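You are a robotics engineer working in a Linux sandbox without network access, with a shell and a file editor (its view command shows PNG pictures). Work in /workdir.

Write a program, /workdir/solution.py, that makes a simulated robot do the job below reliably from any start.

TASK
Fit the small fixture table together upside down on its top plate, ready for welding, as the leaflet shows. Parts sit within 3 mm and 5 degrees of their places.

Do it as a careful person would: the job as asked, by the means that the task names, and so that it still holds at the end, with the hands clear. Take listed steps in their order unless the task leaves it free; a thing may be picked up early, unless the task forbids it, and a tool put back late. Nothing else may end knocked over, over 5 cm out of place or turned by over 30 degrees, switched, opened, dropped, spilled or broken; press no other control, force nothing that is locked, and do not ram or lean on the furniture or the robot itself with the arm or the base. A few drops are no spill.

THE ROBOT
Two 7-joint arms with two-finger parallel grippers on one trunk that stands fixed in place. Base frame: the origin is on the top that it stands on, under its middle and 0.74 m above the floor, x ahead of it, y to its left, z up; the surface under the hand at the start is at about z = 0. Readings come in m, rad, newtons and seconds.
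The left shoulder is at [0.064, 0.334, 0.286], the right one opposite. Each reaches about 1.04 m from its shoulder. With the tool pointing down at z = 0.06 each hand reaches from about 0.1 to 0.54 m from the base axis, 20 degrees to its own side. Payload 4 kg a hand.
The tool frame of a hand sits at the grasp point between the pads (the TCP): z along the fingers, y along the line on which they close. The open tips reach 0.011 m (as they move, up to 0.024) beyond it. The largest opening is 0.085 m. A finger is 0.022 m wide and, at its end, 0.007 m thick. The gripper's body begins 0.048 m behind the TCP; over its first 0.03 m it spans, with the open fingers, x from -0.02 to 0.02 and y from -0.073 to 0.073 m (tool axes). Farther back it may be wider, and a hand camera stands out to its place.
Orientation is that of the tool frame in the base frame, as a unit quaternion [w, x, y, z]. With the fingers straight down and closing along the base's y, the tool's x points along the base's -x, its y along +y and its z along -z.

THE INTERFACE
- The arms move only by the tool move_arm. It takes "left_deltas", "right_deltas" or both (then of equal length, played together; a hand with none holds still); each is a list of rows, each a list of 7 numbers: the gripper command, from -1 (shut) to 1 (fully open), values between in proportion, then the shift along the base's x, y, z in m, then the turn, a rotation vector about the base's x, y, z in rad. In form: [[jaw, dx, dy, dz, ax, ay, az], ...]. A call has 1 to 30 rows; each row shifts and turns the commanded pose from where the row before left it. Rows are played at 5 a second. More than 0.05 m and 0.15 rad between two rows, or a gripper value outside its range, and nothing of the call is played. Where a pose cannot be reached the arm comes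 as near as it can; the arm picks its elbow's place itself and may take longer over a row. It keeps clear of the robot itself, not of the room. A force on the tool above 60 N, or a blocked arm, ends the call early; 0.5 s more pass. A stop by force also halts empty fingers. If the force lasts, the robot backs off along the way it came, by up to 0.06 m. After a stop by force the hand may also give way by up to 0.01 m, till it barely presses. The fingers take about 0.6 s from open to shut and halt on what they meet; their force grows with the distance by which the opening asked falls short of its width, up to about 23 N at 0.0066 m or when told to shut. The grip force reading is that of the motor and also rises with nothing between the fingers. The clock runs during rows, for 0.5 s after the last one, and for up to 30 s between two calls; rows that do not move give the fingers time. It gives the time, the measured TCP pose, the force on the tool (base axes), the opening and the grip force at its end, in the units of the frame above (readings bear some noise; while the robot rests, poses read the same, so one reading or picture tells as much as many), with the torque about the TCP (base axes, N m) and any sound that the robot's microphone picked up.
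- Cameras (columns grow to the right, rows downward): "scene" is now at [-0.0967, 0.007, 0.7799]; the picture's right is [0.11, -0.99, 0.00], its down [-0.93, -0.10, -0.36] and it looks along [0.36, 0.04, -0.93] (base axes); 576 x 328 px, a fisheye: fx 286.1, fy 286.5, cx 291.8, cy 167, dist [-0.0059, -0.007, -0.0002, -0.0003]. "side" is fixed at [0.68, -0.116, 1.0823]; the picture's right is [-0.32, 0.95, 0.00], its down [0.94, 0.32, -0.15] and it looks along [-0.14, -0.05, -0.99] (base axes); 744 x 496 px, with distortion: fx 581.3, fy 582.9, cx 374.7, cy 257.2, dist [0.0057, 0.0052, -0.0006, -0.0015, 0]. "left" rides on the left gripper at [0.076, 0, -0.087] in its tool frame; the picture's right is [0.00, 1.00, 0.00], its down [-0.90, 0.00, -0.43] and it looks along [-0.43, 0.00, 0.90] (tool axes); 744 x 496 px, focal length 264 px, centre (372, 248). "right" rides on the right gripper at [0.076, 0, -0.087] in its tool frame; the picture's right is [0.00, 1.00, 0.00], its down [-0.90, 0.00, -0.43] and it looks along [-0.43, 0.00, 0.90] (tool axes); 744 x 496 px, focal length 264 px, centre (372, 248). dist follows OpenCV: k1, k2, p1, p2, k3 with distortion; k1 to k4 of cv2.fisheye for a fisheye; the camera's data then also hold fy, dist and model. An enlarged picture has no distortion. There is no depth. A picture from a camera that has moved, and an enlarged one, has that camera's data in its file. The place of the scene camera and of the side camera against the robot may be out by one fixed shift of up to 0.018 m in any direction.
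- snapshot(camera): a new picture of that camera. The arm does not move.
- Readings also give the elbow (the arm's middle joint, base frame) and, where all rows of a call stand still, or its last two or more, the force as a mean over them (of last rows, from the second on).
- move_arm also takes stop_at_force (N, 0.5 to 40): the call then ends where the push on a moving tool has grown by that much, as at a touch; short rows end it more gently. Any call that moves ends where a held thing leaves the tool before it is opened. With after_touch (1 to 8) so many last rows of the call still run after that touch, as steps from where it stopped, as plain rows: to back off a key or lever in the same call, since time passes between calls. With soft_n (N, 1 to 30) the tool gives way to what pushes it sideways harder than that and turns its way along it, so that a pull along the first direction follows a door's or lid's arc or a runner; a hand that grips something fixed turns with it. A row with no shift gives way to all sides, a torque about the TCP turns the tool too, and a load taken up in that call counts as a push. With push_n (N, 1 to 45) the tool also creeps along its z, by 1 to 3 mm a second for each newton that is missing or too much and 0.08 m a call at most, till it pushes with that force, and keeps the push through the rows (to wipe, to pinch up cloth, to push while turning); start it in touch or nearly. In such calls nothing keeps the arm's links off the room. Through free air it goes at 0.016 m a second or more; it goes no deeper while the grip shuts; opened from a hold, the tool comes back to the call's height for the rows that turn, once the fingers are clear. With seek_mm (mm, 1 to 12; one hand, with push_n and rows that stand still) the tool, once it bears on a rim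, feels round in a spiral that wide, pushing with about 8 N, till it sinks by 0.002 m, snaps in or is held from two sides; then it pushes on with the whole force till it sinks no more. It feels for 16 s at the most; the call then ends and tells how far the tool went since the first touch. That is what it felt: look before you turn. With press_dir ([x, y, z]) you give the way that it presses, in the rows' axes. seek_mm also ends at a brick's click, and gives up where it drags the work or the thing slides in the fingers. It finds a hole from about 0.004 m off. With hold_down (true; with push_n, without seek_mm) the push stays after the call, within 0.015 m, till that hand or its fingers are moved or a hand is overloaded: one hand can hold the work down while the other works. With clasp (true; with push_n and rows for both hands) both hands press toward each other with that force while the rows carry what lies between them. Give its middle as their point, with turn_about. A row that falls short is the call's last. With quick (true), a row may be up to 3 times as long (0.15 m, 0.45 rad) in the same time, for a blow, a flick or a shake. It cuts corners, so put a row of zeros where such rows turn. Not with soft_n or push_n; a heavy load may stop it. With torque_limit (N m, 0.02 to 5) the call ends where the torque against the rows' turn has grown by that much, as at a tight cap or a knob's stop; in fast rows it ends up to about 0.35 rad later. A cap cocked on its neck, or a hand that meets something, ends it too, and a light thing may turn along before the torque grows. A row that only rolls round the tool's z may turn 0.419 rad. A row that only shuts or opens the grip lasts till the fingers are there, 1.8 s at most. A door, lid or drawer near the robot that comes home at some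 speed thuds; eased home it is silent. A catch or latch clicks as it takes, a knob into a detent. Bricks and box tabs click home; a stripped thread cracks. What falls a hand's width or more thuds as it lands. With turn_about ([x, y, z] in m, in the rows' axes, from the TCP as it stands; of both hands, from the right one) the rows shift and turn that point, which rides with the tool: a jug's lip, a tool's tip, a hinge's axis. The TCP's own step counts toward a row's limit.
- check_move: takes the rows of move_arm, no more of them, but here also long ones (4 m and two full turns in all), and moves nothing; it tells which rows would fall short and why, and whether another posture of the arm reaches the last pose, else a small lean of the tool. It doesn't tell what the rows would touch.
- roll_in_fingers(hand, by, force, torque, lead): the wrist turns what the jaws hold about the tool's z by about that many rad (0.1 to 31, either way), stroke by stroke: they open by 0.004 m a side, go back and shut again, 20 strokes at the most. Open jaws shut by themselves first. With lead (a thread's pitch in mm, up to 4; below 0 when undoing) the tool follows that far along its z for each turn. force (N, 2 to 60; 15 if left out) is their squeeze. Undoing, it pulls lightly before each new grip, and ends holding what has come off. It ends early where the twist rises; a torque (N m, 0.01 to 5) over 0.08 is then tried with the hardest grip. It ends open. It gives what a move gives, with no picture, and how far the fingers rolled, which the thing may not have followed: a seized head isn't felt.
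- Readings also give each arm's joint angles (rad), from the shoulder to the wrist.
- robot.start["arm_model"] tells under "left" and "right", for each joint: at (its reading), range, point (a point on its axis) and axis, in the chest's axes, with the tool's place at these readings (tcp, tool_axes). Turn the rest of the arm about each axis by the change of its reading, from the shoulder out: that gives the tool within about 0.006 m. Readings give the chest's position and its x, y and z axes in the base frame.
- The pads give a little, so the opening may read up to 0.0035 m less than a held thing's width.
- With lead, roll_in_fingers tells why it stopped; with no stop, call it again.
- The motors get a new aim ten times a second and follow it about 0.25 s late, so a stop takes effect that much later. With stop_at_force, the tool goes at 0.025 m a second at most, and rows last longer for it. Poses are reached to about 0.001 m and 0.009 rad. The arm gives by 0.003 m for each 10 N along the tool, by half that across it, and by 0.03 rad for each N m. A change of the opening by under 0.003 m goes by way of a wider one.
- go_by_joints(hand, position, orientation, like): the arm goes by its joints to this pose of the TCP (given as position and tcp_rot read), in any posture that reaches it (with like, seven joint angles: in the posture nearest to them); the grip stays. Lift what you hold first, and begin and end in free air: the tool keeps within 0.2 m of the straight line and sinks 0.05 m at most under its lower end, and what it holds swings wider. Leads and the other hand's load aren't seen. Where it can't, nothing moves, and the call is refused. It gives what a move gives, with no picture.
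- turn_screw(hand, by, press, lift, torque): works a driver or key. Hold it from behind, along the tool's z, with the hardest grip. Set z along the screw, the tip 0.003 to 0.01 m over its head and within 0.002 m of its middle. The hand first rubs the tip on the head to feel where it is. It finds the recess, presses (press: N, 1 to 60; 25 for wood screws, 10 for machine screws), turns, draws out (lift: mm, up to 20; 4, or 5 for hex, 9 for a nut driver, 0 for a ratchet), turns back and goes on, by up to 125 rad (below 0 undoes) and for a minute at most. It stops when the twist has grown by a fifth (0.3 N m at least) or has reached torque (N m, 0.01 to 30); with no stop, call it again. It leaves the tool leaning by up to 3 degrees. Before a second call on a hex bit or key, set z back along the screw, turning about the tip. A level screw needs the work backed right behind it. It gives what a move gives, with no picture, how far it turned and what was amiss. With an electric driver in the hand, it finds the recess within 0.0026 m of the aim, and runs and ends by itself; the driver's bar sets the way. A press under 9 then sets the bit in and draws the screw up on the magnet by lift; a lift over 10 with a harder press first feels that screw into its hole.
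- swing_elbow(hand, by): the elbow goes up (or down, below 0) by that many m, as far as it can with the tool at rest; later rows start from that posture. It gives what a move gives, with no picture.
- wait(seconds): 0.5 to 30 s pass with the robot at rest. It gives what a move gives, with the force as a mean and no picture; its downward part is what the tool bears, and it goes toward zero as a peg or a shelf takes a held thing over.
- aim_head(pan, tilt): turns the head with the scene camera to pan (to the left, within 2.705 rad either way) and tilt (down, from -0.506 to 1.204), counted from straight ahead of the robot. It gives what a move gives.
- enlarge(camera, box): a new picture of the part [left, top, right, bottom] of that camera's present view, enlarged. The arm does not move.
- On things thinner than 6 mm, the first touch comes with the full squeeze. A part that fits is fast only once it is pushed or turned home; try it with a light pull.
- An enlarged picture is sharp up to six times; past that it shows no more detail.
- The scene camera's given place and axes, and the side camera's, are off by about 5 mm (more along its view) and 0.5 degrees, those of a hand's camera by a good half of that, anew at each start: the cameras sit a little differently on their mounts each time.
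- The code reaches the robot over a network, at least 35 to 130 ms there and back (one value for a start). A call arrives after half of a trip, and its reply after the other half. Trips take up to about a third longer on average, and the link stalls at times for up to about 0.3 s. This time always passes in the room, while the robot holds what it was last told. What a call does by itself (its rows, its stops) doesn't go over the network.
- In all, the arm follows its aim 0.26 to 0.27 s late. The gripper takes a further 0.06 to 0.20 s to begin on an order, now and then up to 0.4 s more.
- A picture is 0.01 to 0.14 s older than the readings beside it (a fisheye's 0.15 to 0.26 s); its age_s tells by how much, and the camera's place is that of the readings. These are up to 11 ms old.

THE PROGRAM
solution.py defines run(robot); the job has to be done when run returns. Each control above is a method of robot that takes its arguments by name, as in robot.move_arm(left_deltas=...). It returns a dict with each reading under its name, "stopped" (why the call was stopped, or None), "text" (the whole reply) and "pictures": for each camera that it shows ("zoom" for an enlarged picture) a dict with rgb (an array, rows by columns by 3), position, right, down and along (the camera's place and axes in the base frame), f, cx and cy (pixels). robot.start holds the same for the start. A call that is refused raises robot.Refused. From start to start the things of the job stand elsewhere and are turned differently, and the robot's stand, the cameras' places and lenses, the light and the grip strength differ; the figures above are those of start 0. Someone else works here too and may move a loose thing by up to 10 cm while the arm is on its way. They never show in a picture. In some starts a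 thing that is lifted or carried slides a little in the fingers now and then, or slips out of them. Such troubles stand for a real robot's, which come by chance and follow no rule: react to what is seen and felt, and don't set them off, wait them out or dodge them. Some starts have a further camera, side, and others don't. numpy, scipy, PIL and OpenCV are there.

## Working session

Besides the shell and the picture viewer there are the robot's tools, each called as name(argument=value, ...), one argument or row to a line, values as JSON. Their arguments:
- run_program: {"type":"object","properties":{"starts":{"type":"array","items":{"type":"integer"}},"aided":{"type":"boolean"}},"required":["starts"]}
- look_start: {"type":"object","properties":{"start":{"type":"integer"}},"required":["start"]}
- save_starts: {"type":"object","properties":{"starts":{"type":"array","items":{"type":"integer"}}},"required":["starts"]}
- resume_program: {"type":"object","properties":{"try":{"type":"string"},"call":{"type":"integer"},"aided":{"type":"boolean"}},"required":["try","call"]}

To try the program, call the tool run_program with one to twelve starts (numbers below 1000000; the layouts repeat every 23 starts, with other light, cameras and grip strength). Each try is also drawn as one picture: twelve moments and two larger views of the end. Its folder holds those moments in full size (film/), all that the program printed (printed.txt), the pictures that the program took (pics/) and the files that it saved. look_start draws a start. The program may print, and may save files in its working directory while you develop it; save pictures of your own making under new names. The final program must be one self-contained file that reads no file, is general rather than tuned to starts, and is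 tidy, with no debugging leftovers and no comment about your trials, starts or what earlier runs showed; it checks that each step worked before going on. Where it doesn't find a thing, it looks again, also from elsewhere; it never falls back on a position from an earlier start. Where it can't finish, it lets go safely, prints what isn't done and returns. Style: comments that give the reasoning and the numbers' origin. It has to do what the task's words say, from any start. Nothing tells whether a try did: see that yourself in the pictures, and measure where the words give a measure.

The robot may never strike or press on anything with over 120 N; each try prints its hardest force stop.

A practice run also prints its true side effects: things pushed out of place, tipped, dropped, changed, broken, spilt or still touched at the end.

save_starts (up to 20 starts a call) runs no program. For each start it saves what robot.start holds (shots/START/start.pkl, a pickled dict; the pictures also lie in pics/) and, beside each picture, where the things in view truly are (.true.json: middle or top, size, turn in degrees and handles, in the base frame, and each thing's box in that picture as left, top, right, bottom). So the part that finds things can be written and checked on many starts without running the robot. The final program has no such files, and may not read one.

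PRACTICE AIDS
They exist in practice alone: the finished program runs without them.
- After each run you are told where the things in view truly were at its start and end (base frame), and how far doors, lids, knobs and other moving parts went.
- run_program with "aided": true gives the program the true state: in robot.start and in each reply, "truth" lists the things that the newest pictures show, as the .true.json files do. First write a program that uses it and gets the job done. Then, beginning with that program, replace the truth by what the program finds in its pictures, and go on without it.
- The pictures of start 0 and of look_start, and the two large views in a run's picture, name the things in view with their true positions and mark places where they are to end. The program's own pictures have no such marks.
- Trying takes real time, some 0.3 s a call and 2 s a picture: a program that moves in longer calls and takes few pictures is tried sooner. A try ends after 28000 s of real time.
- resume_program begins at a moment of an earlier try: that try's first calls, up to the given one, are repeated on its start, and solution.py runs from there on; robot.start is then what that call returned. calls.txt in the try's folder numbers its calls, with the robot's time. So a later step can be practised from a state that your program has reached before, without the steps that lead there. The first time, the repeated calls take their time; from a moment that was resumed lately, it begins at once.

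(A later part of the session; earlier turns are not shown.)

```bash
cd /workdir; ls; ls dev runs; cat dev/base.py; cat dev/kin0.py
```

```text
dev
pics
runs
shots
solution.py
start0
dev:
aided1.py
base.py
kin0.py
mont.py
pf0.py

runs:
003_start3
004_start3
005_start3
006_start3
007_start4
008_start4
009_start4
010_start4
011_start4
import numpy as np, pickle, cv2, time
from scipy.spatial.transform import Rotation as Rot
def unit(v):
    v=np.asarray(v,float); return v/np.linalg.norm(v)
def quat_R(q): return Rot.from_quat([q[1],q[2],q[3],q[0]]).as_matrix()
def R_quat(R):
    q=Rot.from_matrix(R).as_quat(); return [float(q[3]),float(q[0]),float(q[1]),float(q[2])]
def rv(v): return Rot.from_rotvec(np.asarray(v,float)).as_matrix()
def down(yaw):
    c,s=np.cos(yaw),np.sin(yaw)
    return np.array([[c,s,0],[s,-c,0],[0,0,-1.]])
CAM_P=np.array([0.076,0,-0.087])
CAM_R=np.array([[0,1,0],[-0.9028,0,-0.4301],[-0.4301,0,0.9028]]).T
class B:
    def __init__(s,robot):
        s.robot=robot; s.r=robot.start; s.jaw={'left':1,'right':1}; s.log=[]
    def pose(s,h): return np.array(s.r[h+'_position']),quat_R(s.r[h+'_tcp_rot'])
    def go(s,h,p,R,step=0.04,ang=0.12,jaw=None,pad=1,**kw):
        p0,R0=s.pose(h)
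        if jaw is not None: s.jaw[h]=jaw
        d=np.asarray(p)-p0; w=Rot.from_matrix(R@R0.T).as_rotvec()
        n=int(max(1,np.ceil(np.linalg.norm(d)/step),np.ceil(np.linalg.norm(w)/ang)))
        rows=[[s.jaw[h],*map(float,d/n),*map(float,w/n)]]*n+[[s.jaw[h],0,0,0,0,0,0]]*pad
        while rows:
            s.r=s.robot.move_arm(**{h+'_deltas':rows[:30]},**kw); rows=rows[30:]
            if s.r['stopped']: print('STOP',s.r['stopped']); break
        p1,R1=s.pose(h)
        print(h,'at',p1,'err mm',np.round((p1-p)*1e3,1),'deg',np.round(Rot.from_matrix(R1@R.T).as_rotvec(degrees=True),2),'F',s.r[h+'_contact_force'],s.r[h+'_moment'],'q',s.r[h+'_joint angles'],'open',s.r[h+'_opening'],s.r[h+'_grasp_force'])
        return s.r
    def snap(s,c,tag='',box=None):
        r=s.robot.snapshot(camera=c) if box is None else s.robot.enlarge(camera=c,box=box)
        p=r['pictures'][c if box is None else 'zoom']
        s.log.append(dict(tag=tag,cam=c,box=box,pic=p,read={k:v for k,v in s.r.items() if k not in('pictures',)},truth=r.get('truth')))
        return p
    def save(s,n='log.pkl'): pickle.dump(s.log,open(n,'wb'))
def cam_pose(eye,target,xdir):
    """tool pose that puts the camera at eye, looking at target; picture's up towards xdir"""
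    a=unit(np.asarray(target)-eye); d=-np.asarray(xdir,float); d=unit(d-a*(d@a)); r=np.cross(d,a)
    Rc=np.array([r,d,a]).T; R=Rc@CAM_R.T
    return np.asarray(eye)-R@CAM_P,R
class Kin:
    def __init__(s,start,h):
        m=start['arm_model'][h]; C=np.array(start['chest axes']).T; c=np.array(start['chest position'])
        s.at=np.array(m['at']); s.lo,s.hi=np.array(m['range']).T
        s.pt=np.array(m['point'])@C.T+c; s.ax=np.array([unit(a) for a in np.array(m['axis'])@C.T])
        s.tcp=C@np.array(m['tcp'])+c; s.R=Rot.from_matrix(C@np.array(m['tool_axes']).T).as_matrix()
    def fk(s,q):
        q=np.atleast_2d(q); n=len(q); R=np.tile(np.eye(3),(n,1,1)); t=np.zeros((n,3)); P=[];A=[]
        for i in range(7):
            P.append(R@s.pt[i]+t); A.append(R@s.ax[i])
            E=Rot.from_rotvec((q[:,i]-s.at[i])[:,None]*s.ax[i]).as_matrix()
            t=t+np.einsum('nij,nj->ni',R,s.pt[i]-E@s.pt[i]); R=R@E
        return R@s.tcp+t,R@s.R,np.stack(P,1),np.stack(A,1)
    def ik(s,p,R,q0,it=60,m=0.02):
        q=np.atleast_2d(q0).copy()
        for k in range(it):
            pp,RR,P,A=s.fk(q)
            e=np.hstack([p-pp,0.3*Rot.from_matrix(R@RR.transpose(0,2,1)).as_rotvec()])
            J=np.concatenate([np.cross(A,pp[:,None]-P),0.3*A],2).transpose(0,2,1)
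            dq=np.einsum('nji,nj->ni',J,np.linalg.solve(J@J.transpose(0,2,1)+2e-4*np.eye(6),e[...,None])[...,0])
            dq/=np.maximum(1,np.abs(dq).max(1,keepdims=True)/0.4)
            q=np.clip(q+dq,s.lo+m,s.hi-m)
        return q,np.linalg.norm(e,axis=1)
    def up(s,p,R,q3=0.0):
        w=np.asarray(p)-0.3095*R[:,2]-s.pt[0]; az=np.arctan2(w[1],w[0])
        q=np.array([[az*np.sign(s.ax[0][2]),0.5,q3,1.4,0,1.2,a] for a in (-2,0,2)],float)
        free=[0,1,3,4,5,6]
        for k in range(50):
            pp,RR,P,A=s.fk(q)
            e=np.hstack([p-pp,0.3*Rot.from_matrix(R@RR.transpose(0,2,1)).as_rotvec()])
            J=np.concatenate([np.cross(A,pp[:,None]-P),0.3*A],2).transpose(0,2,1)[:,:,free]
            dq=np.einsum('nji,nj->ni',J,np.linalg.solve(J@J.transpose(0,2,1)+2e-4*np.eye(6),e[...,None])[...,0])
            dq/=np.maximum(1,np.abs(dq).max(1,keepdims=True)/0.4)
            q[:,free]+=dq; q=np.clip(q,s.lo+0.02,s.hi-0.02)
        e=np.linalg.norm(e,axis=1); i=np.argmin(e)
        return q[i],e[i]
def jgo(b,h,p,R,q3=0.0):
    k=Kin(b.robot.start,h); q,e=k.up(np.asarray(p,float),R,q3)
    b.r=b.robot.go_by_joints(hand=h,position=[float(x) for x in p],orientation=R_quat(R),like=[float(x) for x in q])
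    print('jgo',h,np.round(q,2),round(e,4),'->',b.r[h+'_position'],b.r[h+'_joint angles'],b.r['time'],b.r['stopped'])
def show(tag,r,h='left'):
    print(tag,r[h+'_position'],'F',r[h+'_contact_force'],r.get(h+'_mean force'),'M',r[h+'_moment'],'open',r[h+'_opening'],'t',r['time'],r['stopped'],[l for l in r['text'].split('\n') if not l.startswith(('left_','right_','chest','head','time','left joints','right joints'))])
def pick(b,h,p,R,up=0.2):
    p=np.array(p)
    b.go(h,[p[0],p[1],up],R,jaw=-0.4)
    b.go(h,p+[0,0,0.04],R); b.go(h,p,R,step=0.015); b.go(h,p,R)
    b.r=b.robot.move_arm(**{h+'_deltas':[[-1,0,0,0,0,0,0]]}); b.jaw[h]=-1; show('grip',b.r,h)
    b.go(h,p+[0,0,0.04],R,step=0.01); b.go(h,[p[0],p[1],up],R)
```

```bash
cd /workdir; cat dev/aided1.py; cat dev/pf0.py; cat dev/mont.py; cat solution.py | tail -80
```

```text
def wrap(a): return (a+np.pi)%(2*np.pi)-np.pi
Z=np.array([0,0,1.])
class A:
    def __init__(s,robot):
        s.robot=robot; s.r=robot.start; s.log=[]; s.jaw=1; s.kin={h:Kin(robot.start,h) for h in('left','right')}; s.truth=robot.start['truth']; s.hist=[]
    def take(s,r,tag=''):
        s.r=r; s.truth=r['truth']
        s.hist.append((tag,{k:v for k,v in r.items() if k!='pictures'}))
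        ex=[l for l in r['text'].split('\n') if not l.startswith(('left_','right_','chest','head','time','left joints','right joints','stops so','hardest'))]
        if ex and tag not in('touch',): print('   !',tag,r['time'],ex[:3])
    def pose(s): return np.array(s.r[s.h+'_position']),quat_R(s.r[s.h+'_tcp_rot'])
    def joints(s,h,q):
        p,R,_,_=s.kin[h].fk(q)
        s.take(s.robot.go_by_joints(hand=h,position=p[0].tolist(),orientation=R_quat(R[0]),like=[float(x) for x in q]),'joints')
    def park(s,h):
        k=s.kin[h]; az=-0.15*np.sign(k.pt[0][1])
        s.joints(h,np.array([az*np.sign(k.ax[0][2]),0.02,0,1.0,0,0.7,0]))
    def sh(s,h=None): return np.r_[s.kin[h or s.h].pt[0][:2],0.2858]
    def span(s,p,R,h=None): return np.linalg.norm(p-0.3095*R[:,2]-s.sh(h))
    def psi(s,p,R,h=None):
        w=p-0.3095*R[:,2]-s.sh(h); return wrap(np.arctan2(R[1,0],R[0,0])-np.arctan2(w[1],w[0]))
    def reach(s,p,R):
        d=p-s.sh(); ax=unit(np.cross(Z,d))
        for a in np.arange(0,0.8,0.01):
            for sg in (1,-1):
                Q=rv(ax*a*sg)@R
                if 0.265<=s.span(p,Q)<=0.722: return Q
        return R
    def play(s,poses,step=0.035,ang=0.12,tag='',**kw):
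        p0,R0=s.pose(); rows=[]
        for p,R in poses:
            d=p-p0; w=Rot.from_matrix(R@R0.T).as_rotvec()
            n=int(max(1,np.ceil(np.linalg.norm(d)/step),np.ceil(np.linalg.norm(w)/ang)))
            rows+=[[s.jaw,*map(float,d/n),*map(float,w/n)]]*n; p0,R0=p,R
        while rows:
            s.take(s.robot.move_arm(**{s.h+'_deltas':rows[:30]},**kw),tag); rows=rows[30:]
            if s.r['stopped']: break
        p1,R1=s.pose(); e=np.linalg.norm(p1-p0)
        if e>0.005 and tag!='touch': print('   off',tag,np.round(p1-p0,4),s.r[s.h+'_joint angles'])
    def line(s,p0,y0,p1,y1,tilt0=np.eye(3),tilt1=np.eye(3)):
        n=int(max(1,np.ceil(np.linalg.norm(p1-p0)/0.033),np.ceil(abs(y1-y0)/0.11))); out=[]
        w=Rot.from_matrix(tilt0.T@tilt1).as_rotvec()
        for t in np.arange(1,n+1)/n:
            p=p0+(p1-p0)*t; out.append((p,s.reach(p,down(y0+(y1-y0)*t)@tilt0@rv(w*t))))
        return out
    def travel(s,p,R,H=0.2,via=None):
        p0,R0=s.pose(); p=np.asarray(p,float)
        y0=np.arctan2(-R0[0,1],R0[1,1])+np.pi; y1=np.arctan2(-R[0,1],R[1,1])+np.pi
        t0=down(y0).T@R0; t1=down(y1).T@R
        az=lambda p:np.arctan2(*(p-s.sh())[1::-1])
        y0=az(p0)+wrap(y0-az(p0)); y1=az(p)+wrap(y1-az(p))
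        a=np.r_[p0[:2],max(H,p0[2])]; b=np.r_[p[:2],max(H,p[2])]; out=[]
        if a[2]>p0[2]+0.003: out+=s.line(p0,y0,a,y0,t0,t0)
        if via is None: out+=s.line(a,y0,b,y1,t0,t1)
        else:
            v=np.r_[via[:2],H]; out+=s.line(a,y0,v,y0,t0,t1)+s.line(v,y0,b,y1,t1,t1)
        if b[2]>p[2]+0.003: out+=s.line(b,y1,p,y1,t1,t1)
        s.play(out,step=0.045,ang=0.14,tag='travel')
    def grip(s,j):
        s.jaw=j; s.take(s.robot.move_arm(**{s.h+'_deltas':[[j,0,0,0,0,0,0]]}),'grip')
    def snap(s,tag,box=None,c=None):
        c=c or s.h
        r=s.robot.snapshot(camera=c) if box is None else s.robot.enlarge(camera=c,box=box)
        p=r['pictures'][c if box is None else 'zoom']; s.truth=r['truth']
        s.log.append(dict(tag=tag,cam=c,box=box,pic=p,read={k:v for k,v in s.r.items() if k not in('pictures','truth')},truth=r.get('truth')))
    def things(s,n):
        if 'plate' in n:
            for tr in [s.truth]+[r['truth'] for _,r in s.hist[::-1]]+[s.robot.start['truth']]:
                if any(t['name']==n for t in tr): return [t for t in tr if t['name']==n]
        if not any(t['name']==n for t in s.truth): s.snap('extra',c='scene')
        return [t for t in s.truth if t['name']==n]
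    def near(s,n,p):
        f=lambda t:np.linalg.norm(np.array(t['centre'])[:len(p)]-p)
        if min(map(f,s.things(n)))>0.04: s.snap('extra',c='scene')
        return min(s.things(n),key=f)
    def plan(s,c,yaw,z,c2,yaw2,z2,off):
        best=None
        for f in (0,np.pi):
          for lean in np.arange(-0.4,0.41,0.05):
            for roll in np.arange(-0.2,0.21,0.02):
              u=down(yaw+f)[:,0]; p=np.r_[c[:2],z]+off*u; R=down(yaw+f)@rv([roll,0,0])@rv([0,lean,0])
              if not(0.265<s.span(p,R) and s.span(p+0.02*Z,R)<0.727): continue
              for g in (0,np.pi):
                p2=np.r_[c2[:2],z2]+off*down(yaw2+g)[:,0]; R2=down(yaw2+g)@rv([0,lean,0])
                if not 0.265<s.span(p2,R2)<0.72: continue
                ps=[abs(s.psi(p,R)),abs(s.psi(p2,R2)),abs(s.psi(p2,R))]
                cost=abs(lean)*3+abs(roll)*10+0.1*sum(ps)+5*max(0,max(ps)-2.0)
                if best is None or cost<best[0]: best=(cost,p,R,p2,R2,lean,roll,ps)
        return best
    def inhand(s,n,tag):
        p,R=s.pose(); t=s.near(n,p); print('   inhand',tag,np.round(R.T@(np.array(t['centre'])-p)*1e3),t['yaw'],t['tilt'],t['foot_top_z'],s.r[s.h+'_opening'],s.r[s.h+'_contact_force'],s.r[s.h+'_moment'])
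        return np.linalg.norm(np.array(t['centre'])-p)<0.08
    def put(s,n,c,c2,yaw2,zplace,fit=True):
        frame='frame' in n; t=s.near(n,c); c=np.array(t['centre']); yaw=np.radians(t['yaw'])
        z=0.118 if frame else 0.048; z2=z+zplace; off=0.0 if frame else 0.008
        _,p,R,p2,R2,lean,roll,ps=s.plan(c,yaw,z,c2,yaw2,z2,off)
        print(n,c,'lean %.2f roll %.2f'%(lean,roll),np.round(ps,1),'t',s.r['time'])
        s.jaw=0.2 if frame else -0.5; H=0.27 if frame else 0.2
        s.travel(p+(0.1 if frame else 0.11)*Z,R,H=0.2); s.snap('above '+n)
        t=s.near(n,c)
        if np.linalg.norm(t['centre']-c)>0.003: print('   MOVED',t); return s.put(n,np.array(t['centre']),c2,yaw2,zplace,fit)
        s.play([(p+0.04*Z,R)]); s.play([(p,R)],step=0.015)
        t=s.near(n,c)
        if np.linalg.norm(t['centre']-c)>0.003: print('   MOVED late',t); return s.put(n,np.array(t['centre']),c2,yaw2,zplace,fit)
        s.grip(-1); s.inhand(n,'grip'); print('   q',s.r[s.h+'_joint angles'])
        s.play([(p+0.025*Z,R)],step=0.008); s.inhand(n,'lift')
        s.travel(np.r_[p2[:2],H],R2,H=H,via=c2 if fit else None)
        if not s.inhand(n,'carried'): print('   DROPPED'); s.snap('dropped'); s.snap('dropped',c='scene'); return
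        pl=s.things('slotted top plate')[0]; sh=np.r_[np.array(pl['centre'])[:2]-s.plate[:2],0]
        if fit and np.linalg.norm(sh)>0.0015: print('   plate shifted',sh,pl['yaw']); p2=p2+sh
        up=0.008+(0 if not fit else 0.036 if frame else 0.004 if 'long' in n else 0.036)
        s.play([(p2+up*Z,R2)]); s.play([(p2+up*Z,R2)])
        if not s.inhand(n,'hover'): print('   DROPPED'); s.snap('dropped'); s.snap('dropped',c='scene'); return
        if fit: s.snap('hover '+n); s.snap('hoverz '+n,[279,0,465,124])
        u,v=down(np.arctan2(-R2[0,1],R2[1,1])+np.pi)[:,:2].T
        for dx,dy in ((0,0),(0,0.7),(0,-0.7),(0.8,0),(-0.8,0),(0,1.4),(0,-1.4)):
            q=p2+1e-3*(dx*u+dy*v)
            if dx or dy: s.play([(np.r_[q[:2],s.pose()[0][2]+0.002],R2)])
            e=(s.pose()[0]-p2)*1e3
            s.play([(q-0.004*Z,R2)],step=0.004,tag='touch',stop_at_force=6)
            d=(s.pose()[0]-p2)*1e3; print('   try',dx,dy,'from %.1f %.1f'%(e@u,e@v),'to %.1f %.1f z %.1f'%(d@u,d@v,d[2]),s.r[s.h+'_contact_force'],s.r[s.h+'_moment'],bool(s.r['stopped']))
            if d[2]<1.5 or not fit: break
        s.grip(0.1 if frame else -0.65); q,Q=s.pose(); s.play([(q+0.04*Z,Q)],step=0.015)
        t=s.near(n,p2); print('   placed',t['centre'],t['yaw'],t['tilt'],t['foot_top_z'],'want',np.round(c2,4))
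def segdist(a,b):
    return np.min(np.linalg.norm(a[:,None]-b[None],axis=2))
def run(robot):
    s=A(robot)
    try: job(s)
    finally: pickle.dump(s.log,open('log.pkl','wb')); pickle.dump(s.hist,open('hist.pkl','wb'))
def job(s):
    robot=s.robot
    for h in ('left','right'): s.park(h)
    s.take(robot.aim_head(pan=0.0,tilt=1.1)); s.snap('survey',[96,20,480,238],c='scene'); s.snap('survey',c='scene')
    pl=s.things('slotted top plate')[0]; s.plate=C=np.r_[pl['centre'][:2],0]; yaw=np.radians(pl['yaw'])
    s.h='left' if C[1]>0 else 'right'
    az=np.arctan2(*(C-s.sh())[1::-1]); R=down(az)@rv([0,0.3,0]); q,e=s.kin[s.h].up(C+0.25*Z,R); s.joints(s.h,q); s.snap('cal')
    for dy,z,lean in ((-1.3,0.12,0.3),(0,0.10,0.1),(1.3,0.14,0.2)):
        s.travel(C+z*Z,down(az+dy)@rv([0,lean,0]),H=0.1); s.snap('cal')
    s.snap('extra',c='scene')
    u,v=np.array([np.cos(yaw),np.sin(yaw),0]),np.array([-np.sin(yaw),np.cos(yaw),0])
    if np.mean([(np.array(t['centre'])-C)@v for t in s.things('red leg frame')])<0: u,v=-u,-v
    fr=sorted(s.things('red leg frame'),key=lambda t:-(np.array(t['centre'])-C)@v)
    for t in fr:
        c=np.r_[t['centre'][:2],0]; d=down(np.radians(t['yaw']))[:,0]; pts=c+np.linspace(-0.0975,0.0975,20)[:,None]*d
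        keep=[C+0.092*v+k*0.01*v+j*0.028*u for k in range(8) for j in (-1,0,1)]
        for r in s.things('long rib')+s.things('short rib'): keep+=[np.r_[r['centre'][:2],0]+k*0.011*u+j*0.028*v for k in range(-6,7) for j in(-1,0,1)]
        if segdist(pts,np.array(keep))<0.015+0.01:
            o=[np.r_[x['centre'][:2],0] for x in s.things('red leg frame') if np.linalg.norm(np.array(x['centre'])[:2]-c[:2])>0.01][0]
            c2=C+0.2*v+u*(((o-C)@u)+0.225*np.sign((c-o)@u)) if abs((c-o)@u)<0.225 else C+0.2*v+u*((c-C)@u)
            print('clear frame',c,c2); s.put('red leg frame',c+0.058*Z,c2,yaw,0,fit=False); s.snap('extra',c='scene')
    for n,places in (('long rib',[(0,y,0) for y in (-0.0565,0.0565,-0.092,0.092)]),('short rib',[(x,0,np.pi/2) for x in (-0.1015,0.1015,-0.137,0.137)]),('red leg frame',[(x,0,np.pi/2) for x in (-0.11925,0.11925)])):
        s.snap('all',c='scene')
        cs=sorted([np.array(t['centre']) for t in s.things(n)],key=lambda c:np.linalg.norm(c-C))
        for c,(x,y,a) in zip(cs,places): s.put(n,c,C+x*u+y*v,yaw+a,0.005 if 'frame' in n else -0.003)
    s.travel(C+0.25*Z,down(az)@rv([0,0.3,0])); s.snap('end')
from scipy.ndimage import map_coordinates, gaussian_filter1d
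from scipy.optimize import least_squares
G0=np.array([0.0565,0.092,0.1015,0.137,0.06,0.026,0.0113,0.0025,0.025,0.075,0.008,0.0113])
def plate_model(g=G0):
    P=[];N=[]
    def rect(cx,cy,a,b,sg,na,nb):
        for s in (-1,1):
            for t in np.linspace(-1,1,na+2)[1:-1]: P.append([cx+t*a,cy+s*b]);N.append([0,s*sg])
            for t in np.linspace(-1,1,nb+2)[1:-1]: P.append([cx+s*a,cy+t*b]);N.append([s*sg,0])
    rect(0,0,.15,.105,1,60,42)
    for sx in (-1,1):
        for sy in (-1,1):
            for y in g[:2]: rect(sx*g[4],sy*y,g[6],g[7],-1,7,1)
            for x in g[2:4]: rect(sx*x,sy*g[5],g[7],g[11],-1,1,7)
            for x in g[8:10]:
                for a in np.arange(20)*np.pi/10:
                    P.append([sx*x+g[10]*np.cos(a),sy*g[8]+g[10]*np.sin(a)]);N.append([-np.cos(a),-np.sin(a)])
    P=np.array(P);N=np.array(N,float)
    return np.c_[P,np.full(len(P),0.005)],np.c_[N,np.zeros(len(N))]
def camof(p): return np.array(p['position']),Rot.from_matrix(np.array([p['right'],p['down'],p['along']]).T).as_matrix()
def proj(p,c,R,X):
    x=(X-c)@R; return np.c_[p['cx']+p['f']*x[:,0]/x[:,2],p['cy']+p['f']*x[:,1]/x[:,2]]
def measure(p,c,R,P,N,rad,off=0.0):
    sig=p['rgb'][...,0].astype(np.float32)-p['rgb'][...,2]
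    vis=((c-P)*N).sum(1)>0; P=P.copy(); P[vis,2]-=0.005
    T=np.cross(N,[0,0,1]); u=proj(p,c,R,P); t=proj(p,c,R,P+1e-4*T)-u; t/=np.linalg.norm(t,axis=1)[:,None]
    n=np.c_[-t[:,1],t[:,0]]; n*=np.sign(((proj(p,c,R,P+1e-4*N)-u)*n).sum(1))[:,None]
    s=np.arange(-rad-3,rad+3.01,0.5); pts=u[:,None]+s[None,:,None]*n[:,None]
    pr=sum(map_coordinates(sig,[pts[...,1]+k*t[:,1:2]-off,pts[...,0]+k*t[:,0:1]-off],order=1,mode='nearest') for k in (-1,0,1))/3
    g=gaussian_filter1d(pr,1.6,axis=1,order=1)[:,5:-5]; s=s[5:-5]
    i=np.clip(g.argmax(1),1,len(s)-2); r=np.arange(len(i)); a,b,cc=g[r,i-1],g[r,i],g[r,i+1]
    d=s[i]+0.25*(a-cc)/np.minimum(a-2*b+cc,-1e-6)
    h,w=sig.shape
    ok=(u[:,0]>4)&(u[:,0]<w-5)&(u[:,1]>4)&(u[:,1]<h-5)&(b>2.5)&(b>=a)&(b>=cc)&(((P-c)@R)[:,2]>0)
    return ok,vis,u+d[:,None]*n,n,P
def fitcam(p,P,N,c,R,rads=(12,6,3,2),toponly=False):
    for rad in rads:
        ok,vis,m,n,Q=measure(p,c,R,P,N,rad*p['f']/264.3)
        if toponly and rad<=3: ok&=~vis
        f=lambda x:((proj(p,c+x[:3],R@rv(x[3:]),Q[ok])-m[ok])*n[ok]).sum(1)
        s=least_squares(f,np.zeros(6),loss='cauchy',f_scale=rad/6*p['f']/264.3,x_scale=1e-3)
        c=c+s.x[:3];R=R@rv(s.x[3:])
    return c,R,ok,vis,m,n,s.fun
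import cv2,sys,numpy as np
def mont(ims,nx,out,scale=1.0):
    ims=[cv2.imread(i) if isinstance(i,str) else i for i in ims]
    h=max(i.shape[0] for i in ims); w=max(i.shape[1] for i in ims)
    ims=[cv2.copyMakeBorder(i,0,h-i.shape[0],0,w-i.shape[1],0) for i in ims]
    while len(ims)%nx: ims.append(np.zeros_like(ims[0]))
    m=np.vstack([np.hstack(ims[i:i+nx]) for i in range(0,len(ims),nx)])
    if scale!=1: m=cv2.resize(m,None,fx=scale,fy=scale,interpolation=cv2.INTER_AREA)
    cv2.imwrite(out,m)
if __name__=='__main__': mont(sys.argv[3:],int(sys.argv[1]),'/tmp/a.png',float(sys.argv[2]))
import numpy as np, pickle, cv2, time
from scipy.spatial.transform import Rotation as Rot
def unit(v):
    v=np.asarray(v,float); return v/np.linalg.norm(v)
def quat_R(q): return Rot.from_quat([q[1],q[2],q[3],q[0]]).as_matrix()
def R_quat(R):
    q=Rot.from_matrix(R).as_quat(); return [float(q[3]),float(q[0]),float(q[1]),float(q[2])]
def rv(v): return Rot.from_rotvec(np.asarray(v,float)).as_matrix()
def down(yaw):
    c,s=np.cos(yaw),np.sin(yaw)
    return np.array([[c,s,0],[s,-c,0],[0,0,-1.]])
CAM_P=np.array([0.076,0,-0.087])
CAM_R=np.array([[0,1,0],[-0.9028,0,-0.4301],[-0.4301,0,0.9028]]).T
class B:
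    def __init__(s,robot):
        s.robot=robot; s.r=robot.start; s.jaw={'left':1,'right':1}; s.log=[]
    def pose(s,h): return np.array(s.r[h+'_position']),quat_R(s.r[h+'_tcp_rot'])
    def go(s,h,p,R,step=0.04,ang=0.12,jaw=None,pad=1,**kw):
        p0,R0=s.pose(h)
        if jaw is not None: s.jaw[h]=jaw
        d=np.asarray(p)-p0; w=Rot.from_matrix(R@R0.T).as_rotvec()
        n=int(max(1,np.ceil(np.linalg.norm(d)/step),np.ceil(np.linalg.norm(w)/ang)))
        rows=[[s.jaw[h],*map(float,d/n),*map(float,w/n)]]*n+[[s.jaw[h],0,0,0,0,0,0]]*pad
        while rows:
            s.r=s.robot.move_arm(**{h+'_deltas':rows[:30]},**kw); rows=rows[30:]
            if s.r['stopped']: print('STOP',s.r['stopped']); break
        p1,R1=s.pose(h)
        print(h,'at',p1,'err mm',np.round((p1-p)*1e3,1),'deg',np.round(Rot.from_matrix(R1@R.T).as_rotvec(degrees=True),2),'F',s.r[h+'_contact_force'],s.r[h+'_moment'],'q',s.r[h+'_joint angles'],'open',s.r[h+'_opening'],s.r[h+'_grasp_force'])
        return s.r
    def snap(s,c,tag='',box=None):
        r=s.robot.snapshot(camera=c) if box is None else s.robot.enlarge(camera=c,box=box)
        p=r['pictures'][c if box is None else 'zoom']
        s.log.append(dict(tag=tag,cam=c,box=box,pic=p,read={k:v for k,v in s.r.items() if k not in('pictures',)},truth=r.get('truth')))
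        return p
    def save(s,n='log.pkl'): pickle.dump(s.log,open(n,'wb'))
def cam_pose(eye,target,xdir):
    """tool pose that puts the camera at eye, looking at target; picture's up towards xdir"""
    a=unit(np.asarray(target)-eye); d=-np.asarray(xdir,float); d=unit(d-a*(d@a)); r=np.cross(d,a)
    Rc=np.array([r,d,a]).T; R=Rc@CAM_R.T
    return np.asarray(eye)-R@CAM_P,R
def run(robot):
    st={'r':robot.move_arm(left_deltas=[[-1,0,0,0,0,0,0]])}
    P=lambda:np.array(st['r']['left_position'])
    def rib():
        t=min([t for t in st['r']['truth'] if t['name']=='long rib'],key=lambda t:np.linalg.norm(t['centre']-P()))
        pl=[t for t in st['r']['truth'] if 'plate' in t['name']]
        return t['centre'],t['foot_top_z'],t['yaw'],[(p['centre'][:2],p['yaw']) for p in pl]
    def mv(d,n=1,w=(0,0,0),**kw):
        st['r']=robot.move_arm(left_deltas=[[-1,*[float(x)/n for x in d],*[float(x)/n for x in w]]]*n,**kw); return st['r']
    def to(p,yaw=0):
        R=quat_R(st['r']['left_tcp_rot']); mv(np.array(p)-P(),w=Rot.from_matrix(down(yaw)@R.T).as_rotvec())
    O=np.array([0.4565,0.0785,0.045])
    for dx,dy,dyaw,push in ((1.2,0,0,4),(0,1.2,0,4),(-1.2,-1.2,0,4),(0,0.7,0.6,4),(1.2,1,0.3,6),(0,-1.2,0,6),(-1,1,0,3),(1,-1,0,3)):
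        pl=rib()[3][0][0]; O[:2]=np.array(pl)+[0.0065,-0.0565]
        to(O+[dx*1e-3,dy*1e-3,0.007],np.radians(dyaw))
        r=mv([0,0,-0.010],2,stop_at_force=4); a=P(); t0=st['r']['time']
        print('case',dx,dy,dyaw,push,'touch',np.round((a-O)*1e3,1),rib())
        for ox in (0,1.2,-1.2,0,2.2,-2.2):
            if P()[2]<0.0462: break
            path=np.array([[0,0]]+[[ox,y] for y in (0.9,1.8,0.9,0,-0.9,-1.8,-0.9,0)]+[[0,0]])*1e-3
            st['r']=r=robot.move_arm(left_deltas=[[-1,*map(float,d),0,0,0,0] for d in np.diff(path,axis=0)],push_n=push,press_dir=[0,0,-1])
            print('   wig',ox,np.round((P()-O)*1e3,1),'t %.1f'%(r['time']-t0),r['left_contact_force'],r['stopped'],rib())
        if dx==1.2 and dy==0: print(r['text'])
        mv([0,0,0.009],2)
```

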